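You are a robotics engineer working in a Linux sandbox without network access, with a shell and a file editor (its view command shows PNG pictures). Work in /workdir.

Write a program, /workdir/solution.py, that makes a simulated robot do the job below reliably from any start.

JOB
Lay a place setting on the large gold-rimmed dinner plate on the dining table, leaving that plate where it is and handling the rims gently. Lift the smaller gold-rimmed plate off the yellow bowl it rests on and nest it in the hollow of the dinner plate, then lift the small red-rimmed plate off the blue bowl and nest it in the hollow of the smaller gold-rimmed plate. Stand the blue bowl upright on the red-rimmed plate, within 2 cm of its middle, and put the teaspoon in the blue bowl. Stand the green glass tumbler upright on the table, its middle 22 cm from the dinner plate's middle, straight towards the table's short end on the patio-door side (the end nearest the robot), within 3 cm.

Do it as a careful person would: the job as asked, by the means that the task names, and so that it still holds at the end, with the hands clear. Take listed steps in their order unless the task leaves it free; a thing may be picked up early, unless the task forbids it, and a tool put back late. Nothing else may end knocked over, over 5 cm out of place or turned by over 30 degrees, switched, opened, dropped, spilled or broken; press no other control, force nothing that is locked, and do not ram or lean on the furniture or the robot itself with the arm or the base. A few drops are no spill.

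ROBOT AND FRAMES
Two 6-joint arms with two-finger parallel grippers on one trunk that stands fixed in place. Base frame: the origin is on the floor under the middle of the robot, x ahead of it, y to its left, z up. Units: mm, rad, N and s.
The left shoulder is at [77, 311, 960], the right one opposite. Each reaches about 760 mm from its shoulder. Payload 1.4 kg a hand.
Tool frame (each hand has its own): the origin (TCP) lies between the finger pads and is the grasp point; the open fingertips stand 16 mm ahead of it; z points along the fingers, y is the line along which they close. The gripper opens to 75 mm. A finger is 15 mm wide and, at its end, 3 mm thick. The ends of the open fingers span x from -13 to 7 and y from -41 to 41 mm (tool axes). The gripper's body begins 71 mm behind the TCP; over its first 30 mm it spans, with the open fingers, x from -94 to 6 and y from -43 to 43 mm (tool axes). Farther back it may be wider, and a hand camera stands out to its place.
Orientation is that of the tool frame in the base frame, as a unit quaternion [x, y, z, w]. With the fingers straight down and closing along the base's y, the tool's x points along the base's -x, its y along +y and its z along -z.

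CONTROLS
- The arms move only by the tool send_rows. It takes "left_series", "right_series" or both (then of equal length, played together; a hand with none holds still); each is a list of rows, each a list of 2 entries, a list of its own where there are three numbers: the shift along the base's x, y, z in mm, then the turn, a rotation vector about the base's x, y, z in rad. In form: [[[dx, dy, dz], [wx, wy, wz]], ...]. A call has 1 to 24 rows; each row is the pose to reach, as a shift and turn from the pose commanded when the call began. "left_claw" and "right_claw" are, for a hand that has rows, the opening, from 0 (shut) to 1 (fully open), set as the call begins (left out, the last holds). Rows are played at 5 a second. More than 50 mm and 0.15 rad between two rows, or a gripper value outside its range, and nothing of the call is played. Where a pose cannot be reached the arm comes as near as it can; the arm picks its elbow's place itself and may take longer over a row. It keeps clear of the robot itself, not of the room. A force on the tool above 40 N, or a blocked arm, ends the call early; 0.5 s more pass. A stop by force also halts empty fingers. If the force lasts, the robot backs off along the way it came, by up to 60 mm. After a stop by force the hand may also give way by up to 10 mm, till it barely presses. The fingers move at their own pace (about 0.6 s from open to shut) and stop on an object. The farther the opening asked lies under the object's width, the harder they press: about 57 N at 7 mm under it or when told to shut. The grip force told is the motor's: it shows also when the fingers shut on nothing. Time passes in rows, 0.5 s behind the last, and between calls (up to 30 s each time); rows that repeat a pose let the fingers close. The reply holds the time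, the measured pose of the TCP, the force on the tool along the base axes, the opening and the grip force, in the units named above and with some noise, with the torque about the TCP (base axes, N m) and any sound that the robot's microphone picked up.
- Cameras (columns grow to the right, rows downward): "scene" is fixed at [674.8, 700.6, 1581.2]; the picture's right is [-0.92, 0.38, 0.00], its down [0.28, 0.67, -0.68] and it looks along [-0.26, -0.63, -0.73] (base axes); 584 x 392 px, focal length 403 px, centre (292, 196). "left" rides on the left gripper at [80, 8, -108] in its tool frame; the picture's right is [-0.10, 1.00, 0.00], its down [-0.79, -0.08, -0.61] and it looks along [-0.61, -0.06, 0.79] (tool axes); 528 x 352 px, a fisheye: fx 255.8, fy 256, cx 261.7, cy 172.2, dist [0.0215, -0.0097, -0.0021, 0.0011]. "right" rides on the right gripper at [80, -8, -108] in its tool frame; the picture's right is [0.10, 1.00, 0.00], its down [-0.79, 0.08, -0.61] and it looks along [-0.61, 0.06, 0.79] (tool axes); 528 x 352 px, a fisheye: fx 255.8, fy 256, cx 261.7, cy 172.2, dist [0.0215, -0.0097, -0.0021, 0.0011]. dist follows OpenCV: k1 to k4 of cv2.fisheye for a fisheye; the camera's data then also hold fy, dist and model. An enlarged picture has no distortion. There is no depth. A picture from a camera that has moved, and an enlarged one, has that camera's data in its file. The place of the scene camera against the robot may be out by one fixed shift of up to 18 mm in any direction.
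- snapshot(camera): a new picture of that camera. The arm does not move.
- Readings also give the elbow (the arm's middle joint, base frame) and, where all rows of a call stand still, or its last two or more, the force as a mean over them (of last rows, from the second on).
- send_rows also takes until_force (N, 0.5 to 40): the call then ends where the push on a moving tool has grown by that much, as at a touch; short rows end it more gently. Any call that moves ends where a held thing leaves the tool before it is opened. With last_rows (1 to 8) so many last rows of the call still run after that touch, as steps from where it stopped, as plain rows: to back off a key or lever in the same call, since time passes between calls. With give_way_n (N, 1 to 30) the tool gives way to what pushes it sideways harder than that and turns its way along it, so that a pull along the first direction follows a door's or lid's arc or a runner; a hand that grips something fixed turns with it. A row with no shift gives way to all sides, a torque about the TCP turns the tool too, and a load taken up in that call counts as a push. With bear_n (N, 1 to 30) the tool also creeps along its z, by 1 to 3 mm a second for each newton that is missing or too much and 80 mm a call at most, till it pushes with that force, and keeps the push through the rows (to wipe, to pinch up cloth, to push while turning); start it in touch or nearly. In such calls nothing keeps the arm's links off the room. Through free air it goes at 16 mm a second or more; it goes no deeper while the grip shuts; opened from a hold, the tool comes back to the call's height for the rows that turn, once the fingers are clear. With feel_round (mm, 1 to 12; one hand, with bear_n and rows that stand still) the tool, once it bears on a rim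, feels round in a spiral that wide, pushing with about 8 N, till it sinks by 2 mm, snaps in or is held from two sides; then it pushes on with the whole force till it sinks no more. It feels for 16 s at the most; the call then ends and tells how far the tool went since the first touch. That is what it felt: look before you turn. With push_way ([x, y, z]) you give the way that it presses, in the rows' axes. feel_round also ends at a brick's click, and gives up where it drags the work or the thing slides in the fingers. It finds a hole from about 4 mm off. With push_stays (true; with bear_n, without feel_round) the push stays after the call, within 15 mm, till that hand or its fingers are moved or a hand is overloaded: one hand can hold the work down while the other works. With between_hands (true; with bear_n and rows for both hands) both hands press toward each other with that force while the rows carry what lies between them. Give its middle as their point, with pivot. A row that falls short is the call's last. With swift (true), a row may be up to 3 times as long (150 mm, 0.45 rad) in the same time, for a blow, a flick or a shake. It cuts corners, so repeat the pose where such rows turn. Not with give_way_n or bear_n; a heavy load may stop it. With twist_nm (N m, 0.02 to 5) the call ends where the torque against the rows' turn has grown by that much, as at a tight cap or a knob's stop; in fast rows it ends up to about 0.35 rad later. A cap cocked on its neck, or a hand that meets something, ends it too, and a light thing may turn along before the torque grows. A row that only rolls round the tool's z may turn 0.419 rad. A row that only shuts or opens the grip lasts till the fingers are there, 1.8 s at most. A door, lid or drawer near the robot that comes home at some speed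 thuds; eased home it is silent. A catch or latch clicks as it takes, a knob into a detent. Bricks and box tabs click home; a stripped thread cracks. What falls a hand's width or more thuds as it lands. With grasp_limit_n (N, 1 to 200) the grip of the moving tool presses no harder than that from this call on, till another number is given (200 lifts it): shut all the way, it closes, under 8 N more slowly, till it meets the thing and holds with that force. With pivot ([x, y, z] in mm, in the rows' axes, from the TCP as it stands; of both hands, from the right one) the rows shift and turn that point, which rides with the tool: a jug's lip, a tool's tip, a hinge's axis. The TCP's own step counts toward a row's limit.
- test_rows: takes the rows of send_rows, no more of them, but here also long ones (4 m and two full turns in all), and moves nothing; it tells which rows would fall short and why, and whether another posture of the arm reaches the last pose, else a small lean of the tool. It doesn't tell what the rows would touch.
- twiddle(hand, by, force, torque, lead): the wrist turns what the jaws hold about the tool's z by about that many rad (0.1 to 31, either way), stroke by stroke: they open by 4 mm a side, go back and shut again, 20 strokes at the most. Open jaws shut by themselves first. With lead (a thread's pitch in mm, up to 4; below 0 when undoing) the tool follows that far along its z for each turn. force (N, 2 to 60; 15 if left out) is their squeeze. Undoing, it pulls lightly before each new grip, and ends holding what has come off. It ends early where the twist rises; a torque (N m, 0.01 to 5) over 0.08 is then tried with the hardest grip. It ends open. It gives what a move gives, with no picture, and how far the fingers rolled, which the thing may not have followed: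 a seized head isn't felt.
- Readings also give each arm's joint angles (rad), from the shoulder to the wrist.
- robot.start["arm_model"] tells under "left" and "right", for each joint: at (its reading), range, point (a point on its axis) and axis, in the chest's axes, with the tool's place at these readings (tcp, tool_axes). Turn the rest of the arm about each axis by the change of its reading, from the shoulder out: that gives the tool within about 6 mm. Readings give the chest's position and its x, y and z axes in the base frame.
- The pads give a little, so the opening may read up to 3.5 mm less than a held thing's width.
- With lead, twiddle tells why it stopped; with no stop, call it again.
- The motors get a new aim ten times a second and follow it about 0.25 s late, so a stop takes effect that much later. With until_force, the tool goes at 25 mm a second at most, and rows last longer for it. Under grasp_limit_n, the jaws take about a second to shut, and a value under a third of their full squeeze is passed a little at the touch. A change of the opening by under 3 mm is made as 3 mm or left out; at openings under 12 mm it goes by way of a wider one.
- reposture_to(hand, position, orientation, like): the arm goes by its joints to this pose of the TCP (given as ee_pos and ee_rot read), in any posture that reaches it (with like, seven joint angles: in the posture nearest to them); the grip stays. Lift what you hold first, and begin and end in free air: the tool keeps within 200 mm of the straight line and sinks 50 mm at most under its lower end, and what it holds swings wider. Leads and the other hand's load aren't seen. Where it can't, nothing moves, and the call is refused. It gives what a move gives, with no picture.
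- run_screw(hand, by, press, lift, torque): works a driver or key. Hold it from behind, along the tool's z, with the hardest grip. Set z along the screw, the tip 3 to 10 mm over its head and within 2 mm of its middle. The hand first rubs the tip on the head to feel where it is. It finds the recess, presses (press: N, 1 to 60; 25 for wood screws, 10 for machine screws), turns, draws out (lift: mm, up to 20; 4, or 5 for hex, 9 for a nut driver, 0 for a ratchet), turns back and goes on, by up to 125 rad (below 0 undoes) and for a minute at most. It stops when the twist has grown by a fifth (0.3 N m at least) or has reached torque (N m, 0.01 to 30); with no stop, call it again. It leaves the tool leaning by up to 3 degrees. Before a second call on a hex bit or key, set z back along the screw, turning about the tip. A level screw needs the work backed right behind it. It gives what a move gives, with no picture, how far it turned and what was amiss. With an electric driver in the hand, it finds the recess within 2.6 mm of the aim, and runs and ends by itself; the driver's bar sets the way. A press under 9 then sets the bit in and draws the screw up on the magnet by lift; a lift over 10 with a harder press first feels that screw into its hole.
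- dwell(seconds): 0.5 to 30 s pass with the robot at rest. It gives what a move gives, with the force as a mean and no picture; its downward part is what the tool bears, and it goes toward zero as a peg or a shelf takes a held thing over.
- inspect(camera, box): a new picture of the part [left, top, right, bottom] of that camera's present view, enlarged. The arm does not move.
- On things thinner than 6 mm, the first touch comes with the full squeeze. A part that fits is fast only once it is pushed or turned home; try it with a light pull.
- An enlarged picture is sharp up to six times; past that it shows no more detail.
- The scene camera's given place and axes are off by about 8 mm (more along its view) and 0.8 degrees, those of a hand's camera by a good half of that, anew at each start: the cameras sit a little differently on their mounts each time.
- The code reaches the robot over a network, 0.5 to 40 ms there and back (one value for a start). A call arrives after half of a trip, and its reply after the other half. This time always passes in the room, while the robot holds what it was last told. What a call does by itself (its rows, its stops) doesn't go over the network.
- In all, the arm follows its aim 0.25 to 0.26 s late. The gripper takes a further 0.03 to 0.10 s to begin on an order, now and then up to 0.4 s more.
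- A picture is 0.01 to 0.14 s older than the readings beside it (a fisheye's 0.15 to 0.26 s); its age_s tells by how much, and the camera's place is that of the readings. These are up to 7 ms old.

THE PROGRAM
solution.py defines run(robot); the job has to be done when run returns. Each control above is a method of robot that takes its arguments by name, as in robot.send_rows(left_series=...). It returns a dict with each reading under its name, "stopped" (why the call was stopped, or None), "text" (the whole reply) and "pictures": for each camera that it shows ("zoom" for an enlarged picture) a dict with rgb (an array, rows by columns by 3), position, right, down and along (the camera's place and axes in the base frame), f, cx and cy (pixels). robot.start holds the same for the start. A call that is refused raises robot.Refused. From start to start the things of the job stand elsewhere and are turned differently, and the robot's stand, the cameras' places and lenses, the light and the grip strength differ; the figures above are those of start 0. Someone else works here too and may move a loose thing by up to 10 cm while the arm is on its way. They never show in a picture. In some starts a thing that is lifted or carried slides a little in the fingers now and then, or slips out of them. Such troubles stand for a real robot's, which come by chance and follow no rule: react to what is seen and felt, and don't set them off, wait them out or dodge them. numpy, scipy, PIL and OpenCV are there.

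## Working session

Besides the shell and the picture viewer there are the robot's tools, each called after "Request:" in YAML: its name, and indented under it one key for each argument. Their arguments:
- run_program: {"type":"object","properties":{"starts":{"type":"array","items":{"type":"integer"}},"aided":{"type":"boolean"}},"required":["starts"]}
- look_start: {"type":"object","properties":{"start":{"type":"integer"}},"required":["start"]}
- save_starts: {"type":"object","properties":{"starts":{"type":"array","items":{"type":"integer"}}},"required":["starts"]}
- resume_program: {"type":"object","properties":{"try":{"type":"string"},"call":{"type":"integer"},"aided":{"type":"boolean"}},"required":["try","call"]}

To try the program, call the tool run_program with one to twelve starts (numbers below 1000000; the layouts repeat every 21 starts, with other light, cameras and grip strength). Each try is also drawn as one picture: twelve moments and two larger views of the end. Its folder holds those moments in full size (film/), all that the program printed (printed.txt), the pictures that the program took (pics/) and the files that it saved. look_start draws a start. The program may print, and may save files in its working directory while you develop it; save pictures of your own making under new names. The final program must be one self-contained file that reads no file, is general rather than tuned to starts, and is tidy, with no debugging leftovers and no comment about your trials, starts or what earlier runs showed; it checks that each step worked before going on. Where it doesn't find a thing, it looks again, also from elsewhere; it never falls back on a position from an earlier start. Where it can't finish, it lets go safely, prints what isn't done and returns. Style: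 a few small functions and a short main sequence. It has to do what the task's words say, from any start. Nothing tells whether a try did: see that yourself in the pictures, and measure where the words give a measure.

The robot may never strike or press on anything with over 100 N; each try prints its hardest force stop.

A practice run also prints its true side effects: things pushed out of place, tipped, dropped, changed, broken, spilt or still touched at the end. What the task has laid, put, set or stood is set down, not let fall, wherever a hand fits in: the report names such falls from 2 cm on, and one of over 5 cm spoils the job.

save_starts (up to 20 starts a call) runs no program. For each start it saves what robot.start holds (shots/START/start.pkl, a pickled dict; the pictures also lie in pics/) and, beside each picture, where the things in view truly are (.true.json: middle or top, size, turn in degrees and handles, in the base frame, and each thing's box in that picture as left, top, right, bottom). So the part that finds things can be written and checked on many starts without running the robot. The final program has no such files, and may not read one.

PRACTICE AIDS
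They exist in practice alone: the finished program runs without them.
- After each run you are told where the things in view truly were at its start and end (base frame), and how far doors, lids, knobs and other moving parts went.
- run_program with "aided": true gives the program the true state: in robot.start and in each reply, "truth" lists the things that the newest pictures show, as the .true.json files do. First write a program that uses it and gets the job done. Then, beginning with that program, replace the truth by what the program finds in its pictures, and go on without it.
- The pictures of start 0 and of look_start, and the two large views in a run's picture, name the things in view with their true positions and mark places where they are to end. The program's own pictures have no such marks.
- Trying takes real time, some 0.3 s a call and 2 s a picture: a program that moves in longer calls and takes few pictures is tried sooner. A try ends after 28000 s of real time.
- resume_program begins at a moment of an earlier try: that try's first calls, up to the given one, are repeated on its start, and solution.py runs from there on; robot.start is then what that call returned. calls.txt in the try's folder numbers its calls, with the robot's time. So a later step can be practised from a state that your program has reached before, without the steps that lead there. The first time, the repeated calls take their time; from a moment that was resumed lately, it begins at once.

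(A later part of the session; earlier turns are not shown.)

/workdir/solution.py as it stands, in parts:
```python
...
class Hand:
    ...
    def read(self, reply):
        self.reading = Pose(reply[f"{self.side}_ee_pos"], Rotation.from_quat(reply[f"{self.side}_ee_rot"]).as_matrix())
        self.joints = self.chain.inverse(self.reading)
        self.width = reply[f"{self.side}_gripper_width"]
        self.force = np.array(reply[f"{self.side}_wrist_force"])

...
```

```bash
cd /workdir; sed -n 830,1213p solution.py
```

```text
            balls = np.vstack([part for joints in way for part in hand.balls(joints, FULL_OPENING)])
            return crowding(self.gaps(balls) + [np.min(balls[:, 2] - balls[:, 3]) - TABLE])

        if hand.outward * hand.joints[0] > np.pi / 2:
            hand.swivel(15)
        routes = [route(TABLE + height) for height in (0, 140, 190, 240, 290)]
        hand.sag = np.zeros(6)
        for stop in min(enumerate(routes), key=lambda r: 2 * r[0] + crowded(r[1]))[1]:
            hand.swing(stop, opening=FULL_OPENING)

    def park(self, *hands):
        """Takes hands out of the way, and out of the scene camera's view; tells whether any had to move."""
        away = [hand for hand in hands if not hand.parked]
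        for hand in away:
            self.travel(hand, Pose([230, 350 * hand.outward, TABLE + 230], attitude(15 * hand.outward, 85)))
            if self.scene.camera.pos[0] < 620:  # a camera this far back looks past the arms
                hand.swivel(110)
            hand.parked = True
        return bool(away)


def crowding(gaps):
    gaps = np.array(gaps)
    return np.sum(np.maximum(30 - gaps, 0) ** 2 / 15 + BARRED * (gaps < 0))


def lookouts(hand):
    """Poses from which a hand's camera overlooks its side of the table."""
    spots = (330, 230, 230, -25, 88), (380, 130, 210, -25, 72), (260, 130, 220, -20, 95), (300, 330, 230, 0, 92)
    return [Pose([x, y * hand.outward, TABLE + z], attitude(heading * hand.outward, pitch))
            for x, y, z, heading, pitch in spots]


# ---------------------------------------------------------------- planning

# start and rest: the thing's poses where it is taken and let go. grip: the tool's pose in the thing's axes.
Plan = namedtuple("Plan", "cost hand start grip rest height", defaults=[None] * 5)


def hold(tip, rot):
    """The pose of the tool that has its fingertips at this point."""
    return Pose(tip - rot @ TIP, rot)


def pitched(pose, pitch, about):
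    """The tool's pose turned about a point till the fingers point so many degrees below level."""
    return pose.turned_about(about, unit(np.cross(UP, pose.axis)) * np.radians(pitch + 90 - tilt_of(pose.axis)))


def all_round(pose, step=10):
    return [pose @ Pose(rot=turn(np.radians(heading) * UP)) for heading in range(0, 360, step)]


def rim_grips(dish, slope, depth, inset=1):
    """Grips that pinch a wall of this slope."""
    tip = np.array([inset - dish.radius, 0, dish.height - 2]) + (depth - 1) * attitude(0, slope)[:, 2]
    return [(hold(tip, attitude(0, slope, roll)) @ Pose([4, 0, 0]), 0) for roll in (-90, 90)]


def grips_for(table, thing):
    """Grips for a thing, each with a cost."""
    if thing is GLASS:
        return [(Pose([0, 0, 58], attitude(0, pitch)), abs(pitch - 70) / 5) for pitch in range(40, 101, 10)]
    if thing is SPOON:
        return [(hold([14, 0, abs(pitch - 90) / 9], attitude(heading, pitch)), (pitch - 90) ** 2 / 80)
                for heading in (0, 180) for pitch in range(50, 121, 10)]
    if thing is BOWL:
        return rim_grips(BOWL, 72, 20, inset=4)
    if table.raised(thing):
        return rim_grips(thing, RIM_SLOPE, 26 if thing is DESSERT else 15)
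    under = [Pose([17 - thing.radius, 0, 3], attitude(0, pitch, roll)) for pitch in (22, 27, 32) for roll in (-90, 90)]
    return [(hold(p.pos + STEPS[thing].opening / 2 * np.abs(p.rot[:, 1]), p.rot), tilt_of(p.axis) - 112) for p in under]


def headroom(table, plate, tool):
    """How far the fingers, opened for a plate, stay above the table and the larger plates."""
    points = tool([(x, side * (STEPS[plate].opening / 2 + thick), z) for side in (-1, 1)
                   for z, thick, back in FINGER_CUTS for x in (4, back)])
    ground = np.full(len(points), TABLE)
    for larger in PLATES[:PLATES.index(plate)]:
        foot = table.where[larger].pos
        out = np.linalg.norm((points - foot)[:, :2], axis=1) / larger.radius
        ground = np.maximum(ground, foot[2] + np.interp(out, [0.6, 1, 1.3], [FLOOR, larger.height, -FLOOR]))
    return np.min(points[:, 2] - ground)


def skimming(table, plate, tool, gap):
    """The tool's pose, raised if need be to leave a gap under the fingers."""
    return tool.moved(max(0, gap - headroom(table, plate, tool)) * UP)


def run_in(table, thing, grasp):
    """The pose from which the hand takes a last look, and the one from which it slides onto the thing."""
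    if thing in PLATES and table.raised(thing):
        return grasp.backed(45).moved(65 * UP), grasp.backed(38)
    if thing in PLATES:
        return grasp.backed(45).moved(65 * UP), skimming(table, thing, grasp.moved(-28 * grasp.heading), 10)
    ahead = {BOWL: 38, SPOON: 22, GLASS: 65}[thing]
    return grasp.backed(ahead + 25), grasp.backed(ahead)


def rests_for(thing, place):
    """Poses, each with a cost, in which the thing may be let go at a place."""
    stances = [(Pose(), 0)]
    if thing is BOWL:  # at arm's length it touches down on the near edge of its foot
        stances = [(Pose([lean / 2, 0, 0.6 * lean], turn(np.radians([0, -lean, 0]))), lean ** 2 / 3)
                   for lean in (0, 8, 16)]
    if thing is SPOON:  # head first, the handle over the rim
        heads = [Pose([out, 0.3 * roll, max(up, abs(roll) / 8)],
                      Rotation.from_euler("xy", [roll, slope], degrees=True).as_matrix())
                 for roll in (0, -20, 20, -40, 40) for slope, out, up in ((39, 21, 0), (30, 25, 12), (20, 32, 26))]
        stances = [(head @ Pose([-60, 0, 0]), head.pos[2] ** 2 / 4) for head in heads]
    return [(pose @ stance, cost) for stance, cost in stances for pose in all_round(Pose(place))]


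def landing(thing, rest, grip):
    """The tool's pose as the thing touches down. A plate lands far side first, which keeps the hand off the table."""
    tool = rest @ grip
    return pitched(tool, 25, rest.pos + 0.6 * thing.radius * tool.heading) if thing in PLATES else tool


def at_height(pose, height):
    return Pose([*pose.pos[:2], height], pose.rot)


def aloft(thing, pose, grip, height):
    """The tool's pose with the thing held at a height over a pose. A plate leans back into the fingers."""
    tool = at_height(pose, height) @ grip
    return pitched(tool, CARRY_PITCH, tool(TIP)).moved(-8 * UP) if thing in PLATES else tool


def carry_cost(table, hand, thing, grip, start, rest, height):
    """The risk of carrying a thing at a height from above one pose to above another."""
    if thing is SPOON:
        outline = np.linspace([-60, 0, 0], [60, 0, 0], 5)
    else:
        outline = np.vstack([circle(thing.radius, 0.8 * thing.height, 16), circle(0.7 * thing.radius, 0, 12)])
    way = [aloft(thing, start.towards(rest, part), grip, height) for part in np.linspace(0, 1, 9)]
    balls = np.vstack([np.c_[(tool @ grip.inverse())(outline), np.zeros(len(outline))] for tool in way])
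    cost = crowding(table.gaps(balls, [thing])) + max(table.risk(hand, tool, 5, [thing]) for tool in way)
    if thing in PLATES:  # a stretched arm is too unsteady to draw a finger out from between two plates
        cost += max(0, 50 - np.degrees(hand.joints_for(landing(thing, rest, grip))[2])) ** 2 / 10
    if thing is DESSERT:  # the heaviest load makes a straight wrist sag
        cost += 40 * max(np.cos(hand.joints_for(tool)[4]) for tool in way) ** 4
    return cost


def plan_carry(table, hand, thing, place, holds):
    """The best of the holds (cost, pose of the thing, grip), with a rest at the place and a low, safe way there."""
    near, pairs, rests = [thing] if thing is GLASS else [thing, *PLATES], [], {}
    for cost, start, grip in holds:
        if grip not in rests:
            rests[grip] = [(extra + table.risk(hand, landing(thing, rest, grip), STEPS[thing].opening, near), rest)
                           for rest, extra in rests_for(thing, place)]
        pairs += [(cost + more + 3 * np.linalg.norm(start.step_to(rest)[1]), start, grip, rest)
                  for more, rest in rests[grip] if more < BARRED]
    best = Plan(BARRED)
    for cost, start, grip, rest in sorted(pairs, key=lambda pair: pair[0])[:40]:
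        for rise in (30, 50, 70, 90, 110):
            if cost + rise / 10 < best.cost:
                height = max(start.pos[2], rest.pos[2]) + rise
                more = rise / 10 + carry_cost(table, hand, thing, grip, start, rest, height)
                best = min(best, Plan(cost + more, hand, start, grip, rest, height), key=lambda plan: plan.cost)
    return best


def plan_move(table, thing, place):
    """Chooses the hand, the grip and the way to take a thing from where it is to a place."""
    pose, plans = table.where[thing], []
    near = [thing, {DESSERT: YELLOW, SIDE: BOWL}.get(thing)] if table.raised(thing) else [thing, *PLATES]
    starts = [pose] if thing is SPOON else all_round(pose)
    for hand in table.hands:
        holds, crossing = [], max(0, -hand.outward * pose.pos[1]) / 30
        for (grip, cost), start in itertools.product(grips_for(table, thing), starts):
            poses = start @ grip, *run_in(table, thing, start @ grip)
            cost += 60 * sum(poses[0].distance(missed) < 30 for missed in table.missed)
            if thing in PLATES:
                cost += np.interp(headroom(table, thing, poses[0]), [-3.1, -3, 0], [BARRED, 40, 0])
            cost += crossing + max(table.risk(hand, p, STEPS[thing].opening, near) for p in poses)
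            holds.append((cost, start, grip))
        plans.append(plan_carry(table, hand, thing, place, [h for h in holds if h[0] < BARRED]))
    best = min(plans, key=lambda plan: plan.cost)
    if best.cost >= BARRED:
        raise Setback(f"there is no room to move the {thing.name}")
    return best


# ---------------------------------------------------------------- taking and setting down

def place_for(table, thing):
    step = STEPS[thing]
    return table.where[step.base].pos + step.offset


def approach(table, thing):
    """Brings an open hand right before the thing, starting anew if the thing is moved meanwhile; gives the plan."""
    heights = itertools.cycle((0, 30, 60))
    for _ in range(5):
        table.look_over()
        table.nearby(STEPS[thing].base)
        table.locate(thing)
        if thing is SPOON:
            table.empty_bowl = table.look_into_bowl()
        plan = plan_move(table, thing, place_for(table, thing))
        hand, (viewpoint, before) = plan.hand, run_in(table, thing, plan.start @ plan.grip)
        for height in itertools.islice(heights, 3):
            table.travel(hand, viewpoint.moved(height * UP))
            seen = table.sight(hand, thing)
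            there = seen or stays(table, thing, hidden=False)
            if seen or not there:
                break
        if there:
            hand.go(before, within=2, opening=STEPS[thing].opening)
            if stays(table, thing, hidden=True):
                return plan
            hand.glide(viewpoint)
        table.park(hand)
    raise Setback(f"the {thing.name} is not where it was seen")


def stays(table, thing, hidden):
    """Whether the scene camera sees a thing still where it was; hidden is the answer if it does not see it at all."""
    last = table.where[thing]
    return apart(table.where[thing].pos, last.pos) < 8 if table.nearby(thing) else hidden


def take(table, thing, plan):
    """Slides the fingers round the thing and shuts them, gently at first. A grasp that fails is noted as missed."""
    hand, grasp = plan.hand, plan.start @ plan.grip
    table.missed.append(grasp)
    if thing is SPOON:
        hand.go(grasp.moved(9 * UP), within=2, pace=6)
        hand.sink(35)
        hand.glide(hand.pose.moved(-5 * UP), pace=2, opening=0, grasp_limit_n=GENTLE)
    elif thing in PLATES and not table.raised(thing):
        for back in (22, 0):
            hand.glide(skimming(table, thing, grasp.moved(-back * grasp.heading), 0), pace=4)
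    else:
        hand.glide(grasp, pace=6)
        if np.linalg.norm(hand.pose.pos - grasp.pos) > 8:
            raise Setback(f"the fingers did not get round the {thing.name}")
    for squeeze in (GENTLE, STEPS[thing].squeeze):
        hand.grip(0, grasp_limit_n=squeeze)
    check_hold(hand, thing)
    if thing in PLATES and hand.width > 7.5:
        raise Setback(f"the fingers hold more than the {thing.name}")
    table.missed.remove(grasp)


def check_hold(hand, thing):
    if not hand.holding:
        raise Setback(f"the {thing.name} is not in the fingers")


def as_held(table, thing, plan):
    """The plan with the grip as it has become, seen by the scene camera where that is possible."""
    check_hold(plan.hand, thing)
    expected = plan.hand.pose @ plan.grip.inverse()
    found = table.spot(thing, expected, 45) if thing.ring else Sighting()
    if found.seen < thing.enough:
        return plan
    seen = Pose(found.pose.pos, turn_between(expected.axis, found.pose.axis) @ expected.rot)
    return plan._replace(grip=seen.inverse() @ plan.hand.pose)


def carry(table, thing, plan):
    """Lifts the gripped thing and brings it over its place, following that if it is moved; gives the last plan."""
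    hand, base = plan.hand, STEPS[thing].base
    hand.go(aloft(thing, plan.start, plan.grip, plan.height), within=8, pace=12)
    for _ in range(3):
        plan = as_held(table, thing, plan)
        if aloft(thing, plan.start, plan.grip, plan.height).pos[2] > hand.pose.pos[2] + 12:
            hand.go(aloft(thing, plan.start, plan.grip, plan.height), within=8, pace=12)
        hand.go(aloft(thing, plan.rest, plan.grip, plan.height), within=35 if thing in PLATES else 6)
        if stays(table, base, hidden=True):
            return plan
        holds = [(0, at_height(plan.rest, plan.height - 30), plan.grip)]
        plan = plan_carry(table, hand, thing, place_for(table, thing), holds)
        if plan.cost >= BARRED:
            break
    raise Setback(f"the {base.name} has been moved")


def lower(table, thing, plan):
    """Brings the thing down till it hovers just over its rest; gives the plan as it then stands."""
    plan = as_held(table, thing, plan)
    if thing is SPOON:
        table.sight(plan.hand, BOWL)
    plan.hand.go(landing(thing, plan.rest, plan.grip).moved((16 if thing in PLATES else 24) * UP), pace=12)
    return as_held(table, thing, plan)


def lay_plate(plate, plan):
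    """Lands the plate's far side, lowers the near side on the opened finger, and draws the finger out."""
    hand = plan.hand
    hand.land(landing(plate, plan.rest, plan.grip))
    hand.grip(13)
    ahead = hand.pose.heading
    flat = pitched(plan.rest @ plan.grip, 29, plan.rest.pos - plate.radius * ahead + (plate.height - 2) * UP)
    hand.glide(flat.moved(2 * UP), pace=3)
    hand.glide(hand.pose.moved(-34 * ahead + 10 * UP), pace=4)
    hand.glide(hand.pose.moved(-10 * ahead + 60 * UP))


def set_down(thing, plan):
    """Lowers the bowl, the spoon or the tumbler onto its rest and lets go."""
    hand = plan.hand
    if thing is GLASS:
        hand.sink(60)
    else:
        hand.land(plan.rest @ plan.grip)
    hand.grip(STEPS[thing].opening)
    hand.glide(hand.pose.backed(55).moved(35 * UP), pace=8)


def let_go(table):
    """Sets down whatever a hand still holds, right where it is, and takes the hands away."""
    for hand in 3 * table.hands:  # several rounds, since a stop may cut one short
        with suppress(Setback, table.robot.Refused):
            if hand.holding:
                hand.sink(hand.pose.pos[2] - TABLE + STICKING)
            if hand.shut:
                hand.grip(min(hand.width + 20, FULL_OPENING))
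            if hand.pose.pos[2] < TABLE + 160:
                hand.glide(hand.pose.backed(40), pace=8)
                hand.glide(hand.pose.moved(60 * UP))
            table.park(hand)


# ---------------------------------------------------------------- the job

def in_place(table, thing, margin):
    """Looks whether a thing is where the job wants it, with a margin to spare."""
    if thing is SPOON:
        return table.empty_bowl is not None and changed_area(table.empty_bowl, table.look_into_bowl()) > 350
    pose = table.locate(thing)
    table.nearby(STEPS[thing].base)
    place, within = place_for(table, thing), STEPS[thing].within - margin
    return apart(pose.pos, place) < within and abs(pose.pos[2] - place[2]) < 8 and tilt_of(pose.axis) < 4


def move(table, thing):
    """Takes a thing to its place. While it is in the air, or in the bowl, it has no pose on the table."""
    plan = approach(table, thing)
    take(table, thing, plan)
    del table.where[thing]
    plan = lower(table, thing, carry(table, thing, plan))
    if thing is not SPOON:
        table.where[thing] = plan.rest
    (lay_plate if thing in PLATES else set_down)(thing, plan)
    table.park(plan.hand)


def put_in_place(table, thing):
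    """Moves a thing to its place, anew if it falls on the way or ends up askew; tells whether it got there."""
    for _ in range(ATTEMPTS):
        try:
            move(table, thing)
        except Setback as setback:
            print(f"Setback with the {thing.name}: {setback}")
            let_go(table)
        if (thing in table.where or thing is SPOON) and in_place(table, thing, margin=4):
            return True
    return False


def still_in_place(table, thing):
    """Checks a thing once more at the end and puts it right if need be. The plates are covered by then."""
    return thing in PLATES or in_place(table, thing, margin=2) or put_in_place(table, thing)


def run(robot):
    table, done = Table(robot), [DINNER]
    try:
        table.survey()
        for thing, step in STEPS.items():
            if step.base in done and put_in_place(table, thing):
                done.append(thing)
        done = [thing for thing in done if still_in_place(table, thing)]
    except (Setback, robot.Refused) as setback:
        print(f"Giving up: {setback}")
        let_go(table)
    undone = [thing.name for thing in STEPS if thing not in done]
    print(f"Not in place: {', '.join(undone)}." if undone else "The place is laid.")
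```

```bash
cd /workdir; python3 -c "
from PIL import Image
import glob
fs=[f'runs/034_start209/pics/{n}_zoom.png' for n in range(243,251)]
ims=[Image.open(f).convert('RGB') for f in fs]
print([i.size for i in ims])
W=Image.new('RGB',(4*392,2*392))
for k,i in enumerate(ims):
    i.thumbnail((392,392)); W.paste(i,((k%4)*392,(k//4)*392))
W.save('/tmp/end209.png')
"
```

```text
[(584, 392), (584, 392), (584, 392), (584, 392), (584, 392), (584, 392), (584, 392), (584, 392)]
```

View /tmp/end209.png

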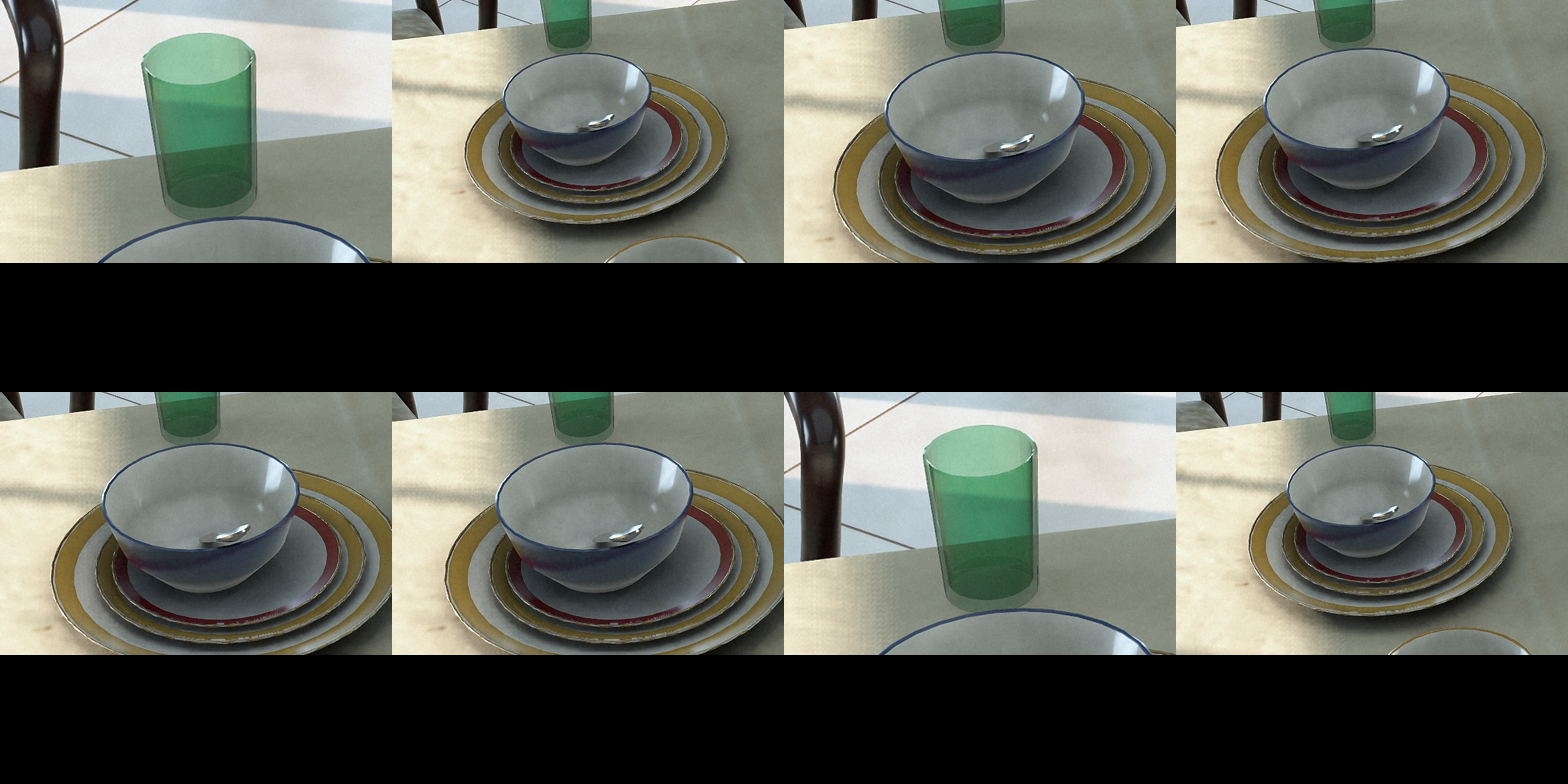

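```bash
cd /workdir; ls runs/034_start209/pics | grep png | sed -n '1,200p' | tr '\n' ' '; echo; echo; ls runs/034_start193/pics | grep png | tr '\n' ' '; echo; cat runs/034_start193/calls.txt | sed -n '130,260p' | cut -c1-150 | awk '{printf "%s:%s:%s ", $1,$2,$4; if (NF>4) print $0}'; echo; ls runs/034_start193/film; cat dev/bowlshift.py; cat dev/d.sh; cat dev/build.sh; cat dev/final.sh; ls dev
```

```text
000_left.png 000_right.png 000_scene.png 007_zoom.png 008_zoom.png 009_zoom.png 010_zoom.png 011_zoom.png 012_zoom.png 013_zoom.png 016_left.png 017_zoom.png 018_zoom.png 020_left.png 021_zoom.png 022_zoom.png 026_right.png 027_zoom.png 028_zoom.png 031_right.png 032_zoom.png 033_zoom.png 037_zoom.png 038_zoom.png 039_zoom.png 040_zoom.png 041_zoom.png 042_zoom.png 043_zoom.png 049_left.png 051_zoom.png 058_zoom.png 061_zoom.png 062_zoom.png 068_zoom.png 082_zoom.png 083_zoom.png 084_zoom.png 085_zoom.png 086_zoom.png 088_zoom.png 089_zoom.png 093_right.png 095_zoom.png 102_zoom.png 105_zoom.png 106_zoom.png 108_zoom.png 122_zoom.png 123_zoom.png 124_zoom.png 125_zoom.png 126_zoom.png 127_zoom.png 128_zoom.png 129_zoom.png 130_zoom.png 134_right.png 136_zoom.png 143_zoom.png 145_zoom.png 146_zoom.png 147_zoom.png 148_zoom.png 150_zoom.png 159_zoom.png 160_zoom.png 161_zoom.png 162_zoom.png 163_zoom.png 164_zoom.png 165_zoom.png 166_zoom.png 167_zoom.png 168_zoom.png 170_zoom.png 171_zoom.png 175_left.png 177_zoom.png 178_zoom.png 179_zoom.png 194_zoom.png 195_left.png 213_zoom.png 214_zoom.png 215_zoom.png 216_zoom.png 217_zoom.png 218_zoom.png 219_zoom.png 221_right.png 223_zoom.png 230_zoom.png 243_zoom.png 244_zoom.png 245_zoom.png 246_zoom.png 247_zoom.png 248_zoom.png 249_zoom.png 250_zoom.png 

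000_left.png 000_right.png 000_scene.png 007_zoom.png 008_zoom.png 009_zoom.png 010_zoom.png 011_zoom.png 012_zoom.png 013_zoom.png 016_left.png 017_zoom.png 018_zoom.png 020_left.png 021_zoom.png 022_zoom.png 028_right.png 029_zoom.png 030_zoom.png 032_right.png 033_zoom.png 034_zoom.png 038_zoom.png 039_zoom.png 040_zoom.png 041_zoom.png 042_zoom.png 043_zoom.png 044_zoom.png 048_left.png 052_zoom.png 059_zoom.png 062_zoom.png 063_zoom.png 064_zoom.png 065_zoom.png 068_zoom.png 081_zoom.png 082_zoom.png 084_zoom.png 085_zoom.png 086_zoom.png 087_zoom.png 088_zoom.png 094_left.png 096_zoom.png 104_zoom.png 108_zoom.png 109_zoom.png 113_zoom.png 125_zoom.png 126_zoom.png 127_zoom.png 128_zoom.png 129_zoom.png 130_zoom.png 131_zoom.png 135_right.png 137_zoom.png 144_zoom.png 146_zoom.png 147_zoom.png 150_zoom.png 158_zoom.png 159_zoom.png 160_zoom.png 161_zoom.png 162_zoom.png 163_zoom.png 164_zoom.png 165_zoom.png 167_zoom.png 168_zoom.png 172_left.png 175_zoom.png 189_zoom.png 190_zoom.png 191_zoom.png 192_zoom.png 193_zoom.png 194_zoom.png 195_zoom.png 196_zoom.png 197_zoom.png 202_right.png 206_zoom.png 219_zoom.png 220_right.png 233_zoom.png 234_zoom.png 235_zoom.png 236_zoom.png 237_zoom.png 238_zoom.png 239_zoom.png 241_right.png 244_zoom.png 250_zoom.png 265_zoom.png 266_zoom.png 267_zoom.png 268_zoom.png 269_zoom.png 270_zoom.png 271_zoom.png 272_zoom.png 
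130:178.9:send_rows 131:183.7:send_rows 132:188.2:send_rows 133:188.2:inspect 134:188.4:inspect 135:188.6:inspect 136:188.7:inspect 137:188.9:inspect 138:189.1:inspect 139:189.3:inspect 140:196.3:inspect 141:196.6:inspect 142:196.8:inspect 143:203.5:send_rows 144:208.0:send_rows 145:208.0:snapshot 146:209.5:send_rows 147:210.4:send_rows 148:210.4:inspect 149:212.1:send_rows 150:213.0:send_rows 151:213.9:send_rows 152:214.9:send_rows 153:215.8:send_rows 154:216.5:send_rows 155:217.4:send_rows 156:218.8:send_rows 157:220.7:send_rows 158:222.2:send_rows 159:226.3:send_rows 160:230.4:send_rows 161:230.4:inspect 162:230.6:inspect 163:230.6:inspect 164:230.7:inspect 165:230.9:inspect 166:231.1:inspect 167:231.2:inspect 168:231.6:inspect 169:231.8:inspect 170:237.9:send_rows 171:241.6:send_rows 172:245.3:send_rows 173:245.4:snapshot 174:247.2:send_rows 175:248.1:send_rows 176:249.0:send_rows 177:249.1:inspect 178:250.8:send_rows 179:251.7:send_rows 180:252.6:send_rows 181:253.5:send_rows 182:254.4:send_rows 183:255.7:send_rows 184:257.0:send_rows 185:258.3:send_rows 186:261.1:send_rows 187:264.4:send_rows 188:264.4:inspect 189:264.6:snapshot 190:266.2:send_rows 191:267.2:send_rows 192:268.1:send_rows 193:269.8:send_rows 194:270.7:send_rows 195:272.0:send_rows 196:273.3:send_rows 197:276.2:send_rows 198:280.2:send_rows 199:283.9:send_rows 200:287.6:send_rows 201:287.6:inspect 202:287.8:inspect 203:287.8:inspect 204:287.8:inspect 205:288.0:inspect 206:288.2:inspect 207:288.3:inspect 208:294.0:send_rows 209:294.0:snapshot 210:295.2:send_rows 211:295.2:inspect 212:298.2:send_rows 213:299.6:send_rows 214:300.9:send_rows 215:302.4:send_rows 216:305.9:send_rows 217:305.9:inspect 218:307.0:send_rows 219:307.9:send_rows 220:308.8:send_rows 221:309.8:send_rows 222:310.7:send_rows 223:311.6:send_rows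 224:312.5:send_rows 225:313.4:send_rows 226:314.3:send_rows 227:315.6:send_rows 228:318.7:send_rows 229:322.7:send_rows 230:326.4:send_rows 231:326.4:inspect 232:326.4:inspect 233:326.6:inspect 234:326.8:inspect 235:327.0:inspect 236:327.1:inspect 237:327.2:inspect 238:327.2:inspect 
00_0s.png
01_18s.png
02_38s.png
03_66s.png
04_87s.png
05_107s.png
06_125s.png
07_153s.png
08_184s.png
09_238s.png
10_280s.png
11_327s.png
import glob,re,sys,numpy as np
o=[]
for f in sorted(glob.glob('/workdir/runs/0*/dbg.txt')):
    run=f.split('/')[-2]
    if int(run[:3])<22: continue
    t=open(f).read(); r=[np.array(m.split(),float)[:2] for m in re.findall(r'RESULT blue bowl \[(.*?)\]',t)]
    if len(r)>1 and 'PLAN teasp' in t: o.append((round(np.linalg.norm(r[-1]-r[-2]),1),run[:3]+run[9:],(r[-1]-r[-2]).round().tolist(),re.findall(r'PLAN teaspoon (.*\])',t)[-1]))
for x in sorted(o)[::-1][:12]: print(*x)
print(len(o))
#!/bin/bash
# d.sh run from to [level]
awk -v a=${2:-0} -v b=${3:-9999} '$1>=a && $1<=b' /workdir/runs/$1/dbg.txt | { case ${4:-1} in 1) grep -v '^....    ';; l) grep -v '^....    [ f]';; 2) grep -v '^....        ';; *) cat;; esac; } | tr -s ' ' | cut -c1-190
#!/bin/bash
cd /workdir; cat dev/p[0-5]*.py > dev/sol.py; echo 'def dbg(*a,**k): pass' >> dev/sol.py
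cat dev/p[0-5]*.py dev/dbg.py > solution.py
#!/bin/bash
cd /workdir; cat dev/p[0-5]*.py | python -c "
import sys,re
s=''.join(l for l in sys.stdin if '# DBG' not in l and not l.strip().startswith('dbg('))
s=re.sub(r'(# -{20,}[^\n]*\n)\n+',r'\1\n',s); s=re.sub(r'\n{4,}','\n\n\n',s)
sys.stdout.write(s)" > ${1:-solution.py}
a.png
arm.py
b.png
blind.py
bowlshift.py
build.sh
d.sh
data.py
dbg.py
drop.py
drops.py
ed.py
final.py
final.sh
g1.py
g2.py
glass.pkl
held.py
hid.py
hv.pkl
kin.py
lag.py
lag2.py
lifts.py
logwrap.py
moved.py
outs.py
ov.py
ov0.png
ov1.png
ov2.png
p0_head.py
p1_geom.py
p2_vision.py
p3_hand.py
p4_table.py
p5_task.py
repick.py
replay.py
res.py
s1.py
s2.py
s3.py
s4.py
s5.py
s6.py
show.py
sinks.py
sinks2.py
slips.py
sol.py
sol_old.py
sp.sh
sp2.py
spoon.pkl
spoon_c.pkl
t1.pkl
t1.py
t10.py
t11.py
t12.py
t13.py
t14.py
t15.py
t2.py
t20.py
t21.py
t22.py
t23.py
t3.py
t30.py
t31.py
t32.py
t33.py
t4.py
t5.py
t6.py
t7.pkl
t7.py
t8.py
t9.py
trace.py
track.py
tum.py
va.py
vis.py
x1.py
```

View /workdir/runs/034_start193/film.png

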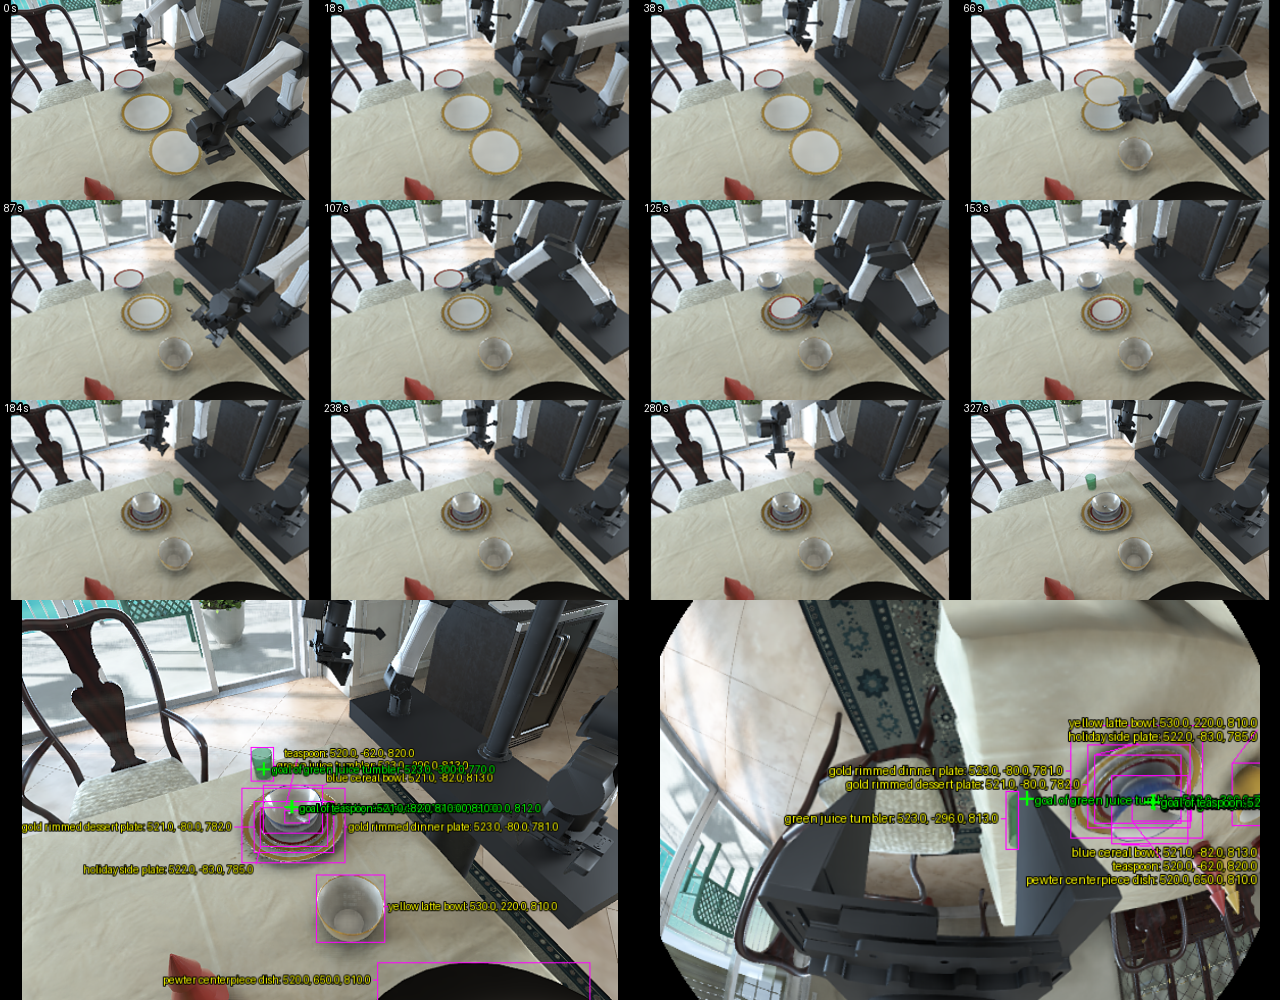

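```bash
cd /workdir; cat dev/dbg.py; cat dev/ed.py; python3 dev/bowlshift.py; bash dev/build.sh; python3 -c "import ast;ast.parse(open('solution.py').read())"
```

```text
np.set_printoptions(precision=1, suppress=True, linewidth=200)
_lines = []
def dbg(*a, level=1):
    def f(x):
        if isinstance(x, Pose): return '%s/%s' % (x.pos, np.degrees(np.arcsin(np.clip(x.axis[:2], -1, 1))))
        if isinstance(x, (float, np.floating)): return '%.2f' % x
        return str(x)
    _lines.append('%3d %s%s' % (len(_log), '    ' * (level - 1), ' '.join(map(f, a))))
_log = []
_run = run
def run(robot):
    import pickle
    log = _log; log.append(('start', {}, robot.start))
    class Proxy:
        start, Refused = robot.start, robot.Refused
        def __getattr__(self, name):
            def call(**kw):
                r = getattr(robot, name)(**kw); log.append((name, kw, r))
                extra = [l for l in r['text'].split('\n') if name == 'send_rows' and not l.startswith(('clock', 'left_', 'right_', 'chest', 'left joints', 'right joints', 'stops so far'))]
                if extra or r['stopped']: dbg('!!', r['stopped'], extra)
                return r
            return call
    try:
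        _run(Proxy())
    finally:
        pickle.dump(log, open('log.pkl', 'wb')); open('dbg.txt', 'w').write('\n'.join(_lines) + '\n')
import glob
def rep(old,new,count=1):
    hits=[f for f in sorted(glob.glob('/workdir/dev/p[0-5]*.py')) if old in open(f).read()]
    assert len(hits)==1,(hits,old)
    s=open(hits[0]).read(); assert count==0 or s.count(old)==count,(s.count(old),old)
    open(hits[0],'w').write(s.replace(old,new))
def between(a,b,new):
    hits=[f for f in sorted(glob.glob('/workdir/dev/p[0-5]*.py')) if a in open(f).read()]
    assert len(hits)==1,(hits,a)
    s=open(hits[0]).read(); assert s.count(a)==1,a
    i=s.index(a); j=s.index(b,i+1) if b else len(s)
    open(hits[0],'w').write(s[:i]+new+s[j:])
19.2 022125 [13.0, -14.0] left 160.51 [(-116, 90), (-67, 37)]
8.6 023125 [-7.0, 5.0] left 163.62 [(-116, 90), (-57, 37)]
6.5 025146 [-6.0, 4.0] left 188.45 [(-120, 90), (-57, 37)]
5.3 032188 [-4.0, 3.0] left 162.73 [(-116, 90), (-67, 37)]
4.5 023133 [-4.0, 2.0] left 64.38 [(24, 80), (-30, 41)]
4.3 025125 [-4.0, 2.0] left 172.01 [(-116, 90), (-67, 37)]
1.7 028172 [-2.0, -1.0] left 82.06 [(-67, 50), (-15, 59)]
1.5 027168 [0.0, 2.0] left 87.54 [(-21, 50), (-45, 59)]
1.4 026154 [1.0, 1.0] left 59.08 [(24, 80), (-30, 41)]
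0.8 028170 [-1.0, 0.0] left 51.16 [(-80, 80), (-60, 41)]
0.8 027167 [-1.0, 0.0] right 160.11 [(61, 50), (2, 56)]
0.7 023136 [-1.0, -0.0] right 53.10 [(96, 60), (7, 71)]
74
```

Request:
run_program:
  starts: [193,209,188]
  aided: true

```text
start 193: the program ran to its end; ended at 292 s after 243 calls; force stops 0; side effects: none; picture: runs/035_start193/film.png
truly, at the start (base frame, mm): gold rimmed dessert plate middle [530.0, 220.0, 859.0], turned -180.0 degrees; gold rimmed dinner plate middle [523.0, -80.0, 781.0], turned 180.0 degrees; holiday side plate middle [530.0, -309.0, 834.0], turned -180.0 degrees; blue cereal bowl middle [530.0, -310.0, 802.0], turned -180.0 degrees; green juice tumbler middle [306.0, -137.0, 813.0], turned -107.0 degrees; teaspoon middle [303.0, 49.0, 773.0], turned -68.0 degrees; yellow latte bowl middle [530.0, 220.0, 810.0], turned -180.0 degrees; pewter centerpiece dish middle [520.0, 650.0, 810.0], turned -180.0 degrees; red ceramic tree middle [830.0, 250.0, 880.0], turned -180.0 degrees
truly, at the end (base frame, mm): gold rimmed dessert plate middle [520.0, -80.0, 782.0], turned 142.0 degrees; gold rimmed dinner plate middle [523.0, -80.0, 781.0], turned 180.0 degrees; holiday side plate middle [520.0, -82.0, 785.0], turned -159.0 degrees; blue cereal bowl middle [517.0, -84.0, 813.0], turned 172.0 degrees; green juice tumbler middle [519.0, -295.0, 813.0], turned -107.0 degrees; teaspoon middle [525.0, -62.0, 821.0], turned -93.0 degrees; yellow latte bowl middle [530.0, 220.0, 810.0], turned -180.0 degrees; pewter centerpiece dish middle [520.0, 650.0, 810.0], turned -180.0 degrees
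The place is laid.

start 209: the program ran to its end; ended at 299 s after 247 calls; force stops 0; side effects: none; picture: runs/035_start209/film.png
truly, at the start (base frame, mm): gold rimmed dessert plate middle [580.0, 220.0, 859.0], turned -180.0 degrees; gold rimmed dinner plate middle [604.0, -78.0, 781.0], turned 180.0 degrees; holiday side plate middle [580.0, -309.0, 834.0], turned -180.0 degrees; blue cereal bowl middle [580.0, -310.0, 802.0], turned -180.0 degrees; green juice tumbler middle [331.0, -292.0, 813.0], turned 136.0 degrees; teaspoon middle [425.0, 205.0, 773.0], turned 64.0 degrees; yellow latte bowl middle [580.0, 220.0, 810.0], turned -180.0 degrees; pewter centerpiece dish middle [570.0, 650.0, 810.0], turned -180.0 degrees
truly, at the end (base frame, mm): gold rimmed dessert plate middle [603.0, -78.0, 782.0], turned 158.0 degrees; gold rimmed dinner plate middle [604.0, -78.0, 781.0], turned 180.0 degrees; holiday side plate middle [605.0, -77.0, 785.0], turned 153.0 degrees; blue cereal bowl middle [597.0, -71.0, 813.0], turned -175.0 degrees; green juice tumbler middle [611.0, -299.0, 813.0], turned 127.0 degrees; teaspoon middle [602.0, -95.0, 821.0], turned 80.0 degrees; yellow latte bowl middle [580.0, 220.0, 810.0], turned -180.0 degrees
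The place is laid.

start 188: the program ran to its end; ended at 307 s after 254 calls; force stops 0; side effects: none; picture: runs/035_start188/film.png
truly, at the start (base frame, mm): gold rimmed dessert plate middle [580.0, 220.0, 859.0], turned -180.0 degrees; gold rimmed dinner plate middle [604.0, -78.0, 781.0], turned 180.0 degrees; holiday side plate middle [580.0, -309.0, 834.0], turned -180.0 degrees; blue cereal bowl middle [580.0, -310.0, 802.0], turned -180.0 degrees; green juice tumbler middle [331.0, -292.0, 813.0], turned 136.0 degrees; teaspoon middle [425.0, 205.0, 773.0], turned 64.0 degrees; yellow latte bowl middle [580.0, 220.0, 810.0], turned -180.0 degrees; pewter centerpiece dish middle [570.0, 650.0, 810.0], turned -180.0 degrees
truly, at the end (base frame, mm): gold rimmed dessert plate middle [604.0, -76.0, 782.0], turned 159.0 degrees; gold rimmed dinner plate middle [604.0, -78.0, 781.0], turned 180.0 degrees; holiday side plate middle [606.0, -77.0, 785.0], turned 153.0 degrees; blue cereal bowl middle [601.0, -75.0, 813.0], turned -178.0 degrees; green juice tumbler middle [606.0, -297.0, 813.0], turned 135.0 degrees; teaspoon middle [607.0, -99.0, 821.0], turned 75.0 degrees; yellow latte bowl middle [580.0, 220.0, 810.0], turned -180.0 degrees
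The place is laid.
```

```bash
cd /workdir; bash dev/final.sh; md5sum solution.py; for r in 035_start193 035_start209; do a=$(grep -n 'PLAN teasp' runs/$r/dbg.txt | head -1 | cut -d: -f2 | awk '{print $1}'); b=$(grep 'PLAN green' runs/$r/dbg.txt | head -1 | awk '{print $1}'); echo == $r $a $b; bash dev/d.sh $r $a $b 3 | cut -c1-170; done
```

```text
aa4049625c5db89e317786a642a16aea  solution.py
== 035_start193 167 207
167 PLAN teaspoon left 82.30 [(-68, 50), (-15, 59)] 898.65
170 find teaspoon [316.8 41.8 770. ]/[0. 0.] 0.73
170 learn left miss [-4. 8.1 0. ] [-0. -0.] seen 0.73 sd [31.2 82.4 42.4] chi 0.62
170 errors [ 1.5 -1.8 3.8] [ 0.4 0.2 0.6 -1.4 -1.4 2.8]
171 go [-0.1 -1.3 -0.1] [-0. -0.1 -0.2] [0.8 0.1 1.5] 28.20
172 find teaspoon [313.1 49.8 770. ]/[0. 0.] 0.66
173 find teaspoon [312.3 50.2 770. ]/[0. 0.] 0.64
174 find teaspoon [312.5 49.6 770. ]/[0. 0.] 0.70
175 go [ 0.6 -1.5 1.1] [ 0. -0.1 -0.2] [-1.4 3.4 1.8] 28.20
176 go [-0. 0.2 0.2] [ 0.2 0.3 -0.1] [0.7 0.8 2.7] 28.20
177 go [ 0.6 -1.4 -0.9] [-0.1 -0.1 0.1] [-3.4 2.1 3.5] 28.20
178 go [ 1. -0.8 -5.5] [ 0.1 -0.2 0.2] [-2.5 5.2 12.2] 28.20
179 go [ 0.4 0.4 -4.8] [ 0.6 -0.1 -0. ] [-3.8 3.8 11. ] 11.80
180 at spoon [302 49 773 0 -68] tip [316. 38.7 772.7] pitch 49.50 w 11.80 F [-3.8 3.8 11. ]
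183 shut spoon [302 48 773 1 -68] tip [316.2 37.5 773.2] pitch 48.91 w 7.70 F [1.5 0.7 1.5]
184 go [ 0.6 0.2 -0.2] [-0.5 0.3 0.1] [ 0.1 1.5 -1.9] 7.70
185 lift spoon [301 47 904 1 -69] tip [317.5 36.9 903.2] pitch 50.32 w 7.70 F [ 0.1 1.5 -1.9]
186 go [ 1.5 -0.7 0.8] [-0.1 -0.4 0.2] [-9.5 9.9 -1.9] 7.70
187 over spoon [527 -61 901 54 -89] tip [537.9 -65.7 891.6] pitch 59.78 w 7.70 F [-9.5 9.9 -1.9]
188 find blue bowl [530.4 -79.2 781.4]/[ 0.1 -0. ] 0.90
189 find blue bowl [528.9 -72.8 780.1]/[ 0.9 -1.2] 0.78
189 learn left miss [ 1.4 -6.4 1.4] [-1.2 -0.8] seen 0.78 sd [0.9 1. 0.9] chi 2.31
189 errors [ 1.6 -1.4 2.9] [ 0.2 0.2 0.4 -2.1 -1.3 2.5]
190 go [ 1.5 -0.4 1. ] [-0.2 -0.3 0.3] [-7.4 6.9 1.4] 7.70
191 low spoon [525 -59 854 54 -90] tip [537.9 -66. 845.4] pitch 59.77 w 7.70 F [-7.4 6.9 1.4]
192 go [ 1.2 -0.3 -0.9] [-0.1 -0.3 0. ] [ 0. -0.1 0.9] 7.70
193 go [ 1.2 -0.7 0.3] [-0.1 -0.4 -0.1] [-3.7 3.9 1.6] 7.70
194 touch spoon [526 -59 829 54 -90] tip [538.2 -65.7 821.1] pitch 59.77 w 7.70 F [-3.7 3.9 1.6]
196 go [-0.3 -0.9 5.8] [-0.7 -0.7 0.2] [ 0.7 0.1 -2.8] 27.80
197 out spoon [525 -62 821 33 -93] tip [512.7 -58.5 899.6] pitch 60.20 w 27.80 F [ 0.7 0.1 -2.8]
201 find blue bowl [529.5 -80.2 781.6]/[ 0.1 -0. ] 0.97
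203 find green tumbler [ 319.5 -134.2 772. ]/[-0. -0.] 0.88
204 find yellow bowl [536.8 222.1 765. ]/[0.1 0.2] 0.82
205 find blue bowl [529.5 -80.1 781.7]/[ 0.1 -0. ] 0.97
206 find dinner plate [535.6 -75.6 770. ]/[0. 0.] 0.76
207 find green tumbler [ 319.5 -134.2 772. ]/[-0. -0.] 0.88
207 PLAN green tumbler right 3.26 [(40, 70), (40, 70)] 801.96
== 035_start209 168 211
168 PLAN teaspoon left 164.19 [(-118, 90), (-57, 37)] 898.76
171 find teaspoon [410.8 207.3 770. ]/[0. 0.] 0.73
171 learn left miss [-3.4 -0.5 -0. ] [ 0. -0.] seen 0.73 sd [21.8 41.6 84.9] chi 0.71
171 errors [-34.8 10.9 0.3] [-0.9 -0.6 -0.1 -3.6 -0.5 -3.4]
172 go [ 0.5 0.4 -0.2] [ 0.3 -0.2 0.1] [-1.6 0.2 2.4] 28.10
173 find teaspoon [408.2 207.1 770. ]/[0. 0.] 0.58
174 find teaspoon [407. 206.6 770. ]/[0. 0.] 0.57
175 find teaspoon [408.4 206.6 770. ]/[0. 0.] 0.59
176 go [1.4 1.3 0.3] [ 0.1 -0.1 0.1] [-0.2 1.1 2.2] 28.10
177 go [ 0.3 0.1 -0.9] [0.1 0.1 0. ] [-1.1 0.4 2.9] 28.10
178 go [ 0. 0.1 -2.2] [0.1 0.1 0. ] [ 1.3 -0.3 2.9] 28.10
179 go [-0.1 0.1 -7.1] [-0.1 0.1 0.2] [ 1.4 -0.6 5.7] 28.10
180 go [ -0.1 -0.6 -11.8] [-0. 0. -0.] [-5. 1. 8.8] 28.10
181 go [ 0.7 -0.1 -5.4] [-0.2 -0. -0. ] [0. 0.2 4.8] 8.60
182 at spoon [424 206 773 0 63] tip [411.9 218.6 770.9] pitch 89.83 w 8.60 F [0. 0.2 4.8]
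185 shut spoon [424 206 773 0 63] tip [412. 219. 771.] pitch 89.92 w 7.80 F [ 3.4 -0.4 2.1]
186 go [ 0.8 -0.8 3.3] [-0.3 -0.6 -0.2] [-0.8 -0.8 -2.4] 7.80
187 lift spoon [426 205 897 0 63] tip [413. 220.1 895.5] pitch 89.35 w 7.80 F [-0.8 -0.8 -2.4]
188 go [-0. -0.5 -6.1] [ 0.1 -0.1 0.2] [0.5 1.2 1. ] 7.80
189 go [ 0.1 -0.5 4.9] [-0.3 -0.2 -0.2] [-0.5 0.7 0.4] 7.80
190 over spoon [ 604 -100 888 53 72] tip [591.3 -95.7 885. ] pitch 36.92 w 7.80 F [-0.5 0.7 0.4]
191 find blue bowl [585.2 -79. 781.2]/[ 0. -0.2] 0.75
192 find blue bowl [589.5 -80.5 786.6]/[-0.4 0. ] 0.61
192 learn left miss [-4.3 1.5 -5.4] [0.2 0.5] seen 0.61 sd [0.8 1.2 0.8] chi 1.37
192 errors [-36.1 13.3 0.8] [-1. -0.1 -0.2 -3.5 -0.4 -3.5]
193 go [ 1.5 -0.9 -0.8] [ 0. -0.1 -0.1] [-3.2 2.9 0.8] 7.80
194 low spoon [ 606 -102 854 53 71] tip [590. -95.4 844.7] pitch 36.55 w 7.80 F [-3.2 2.9 0.8]
195 go [ 0.7 -0.8 -3.2] [ 0.1 0.2 -0. ] [ 3.8 -2.3 0.8] 7.80
196 go [-0.8 0.3 -0.6] [ 0. 0.1 -0. ] [-7.9 4.8 1.3] 7.80
197 go [ 1.2 1. -0.2] [ 0. -0.1 0.1] [ 3.4 -2.3 1. ] 7.80
198 touch spoon [ 607 -103 828 53 71] tip [590.1 -97.3 819.1] pitch 36.54 w 7.80 F [ 3.4 -2.3 1. ]
200 go [ 0.4 -1.1 6.5] [-0.1 -0.5 -0. ] [ 2.6 -2.5 -1. ] 27.70
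201 out spoon [602 -95 821 33 80] tip [565.3 -58.2 878.3] pitch 36.90 w 27.70 F [ 2.6 -2.5 -1. ]
205 find blue bowl [576.9 -71.6 782.2]/[-0. -0.2] 0.96
207 find green tumbler [ 306.7 -286.7 772.3]/[0. 0.] 1.00
208 find yellow bowl [563.5 216. 766.5]/[ 0.1 -0.1] 0.93
209 find blue bowl [576.8 -72.2 781.9]/[-0. -0.2] 0.97
210 find dinner plate [583.3 -78.7 769.9]/[ 0. -0.] 0.76
211 find green tumbler [ 306.9 -286.1 772.7]/[0. 0.] 1.00
211 PLAN green tumbler right 5.00 [(0, 60), (0, 60)] 802.65
```

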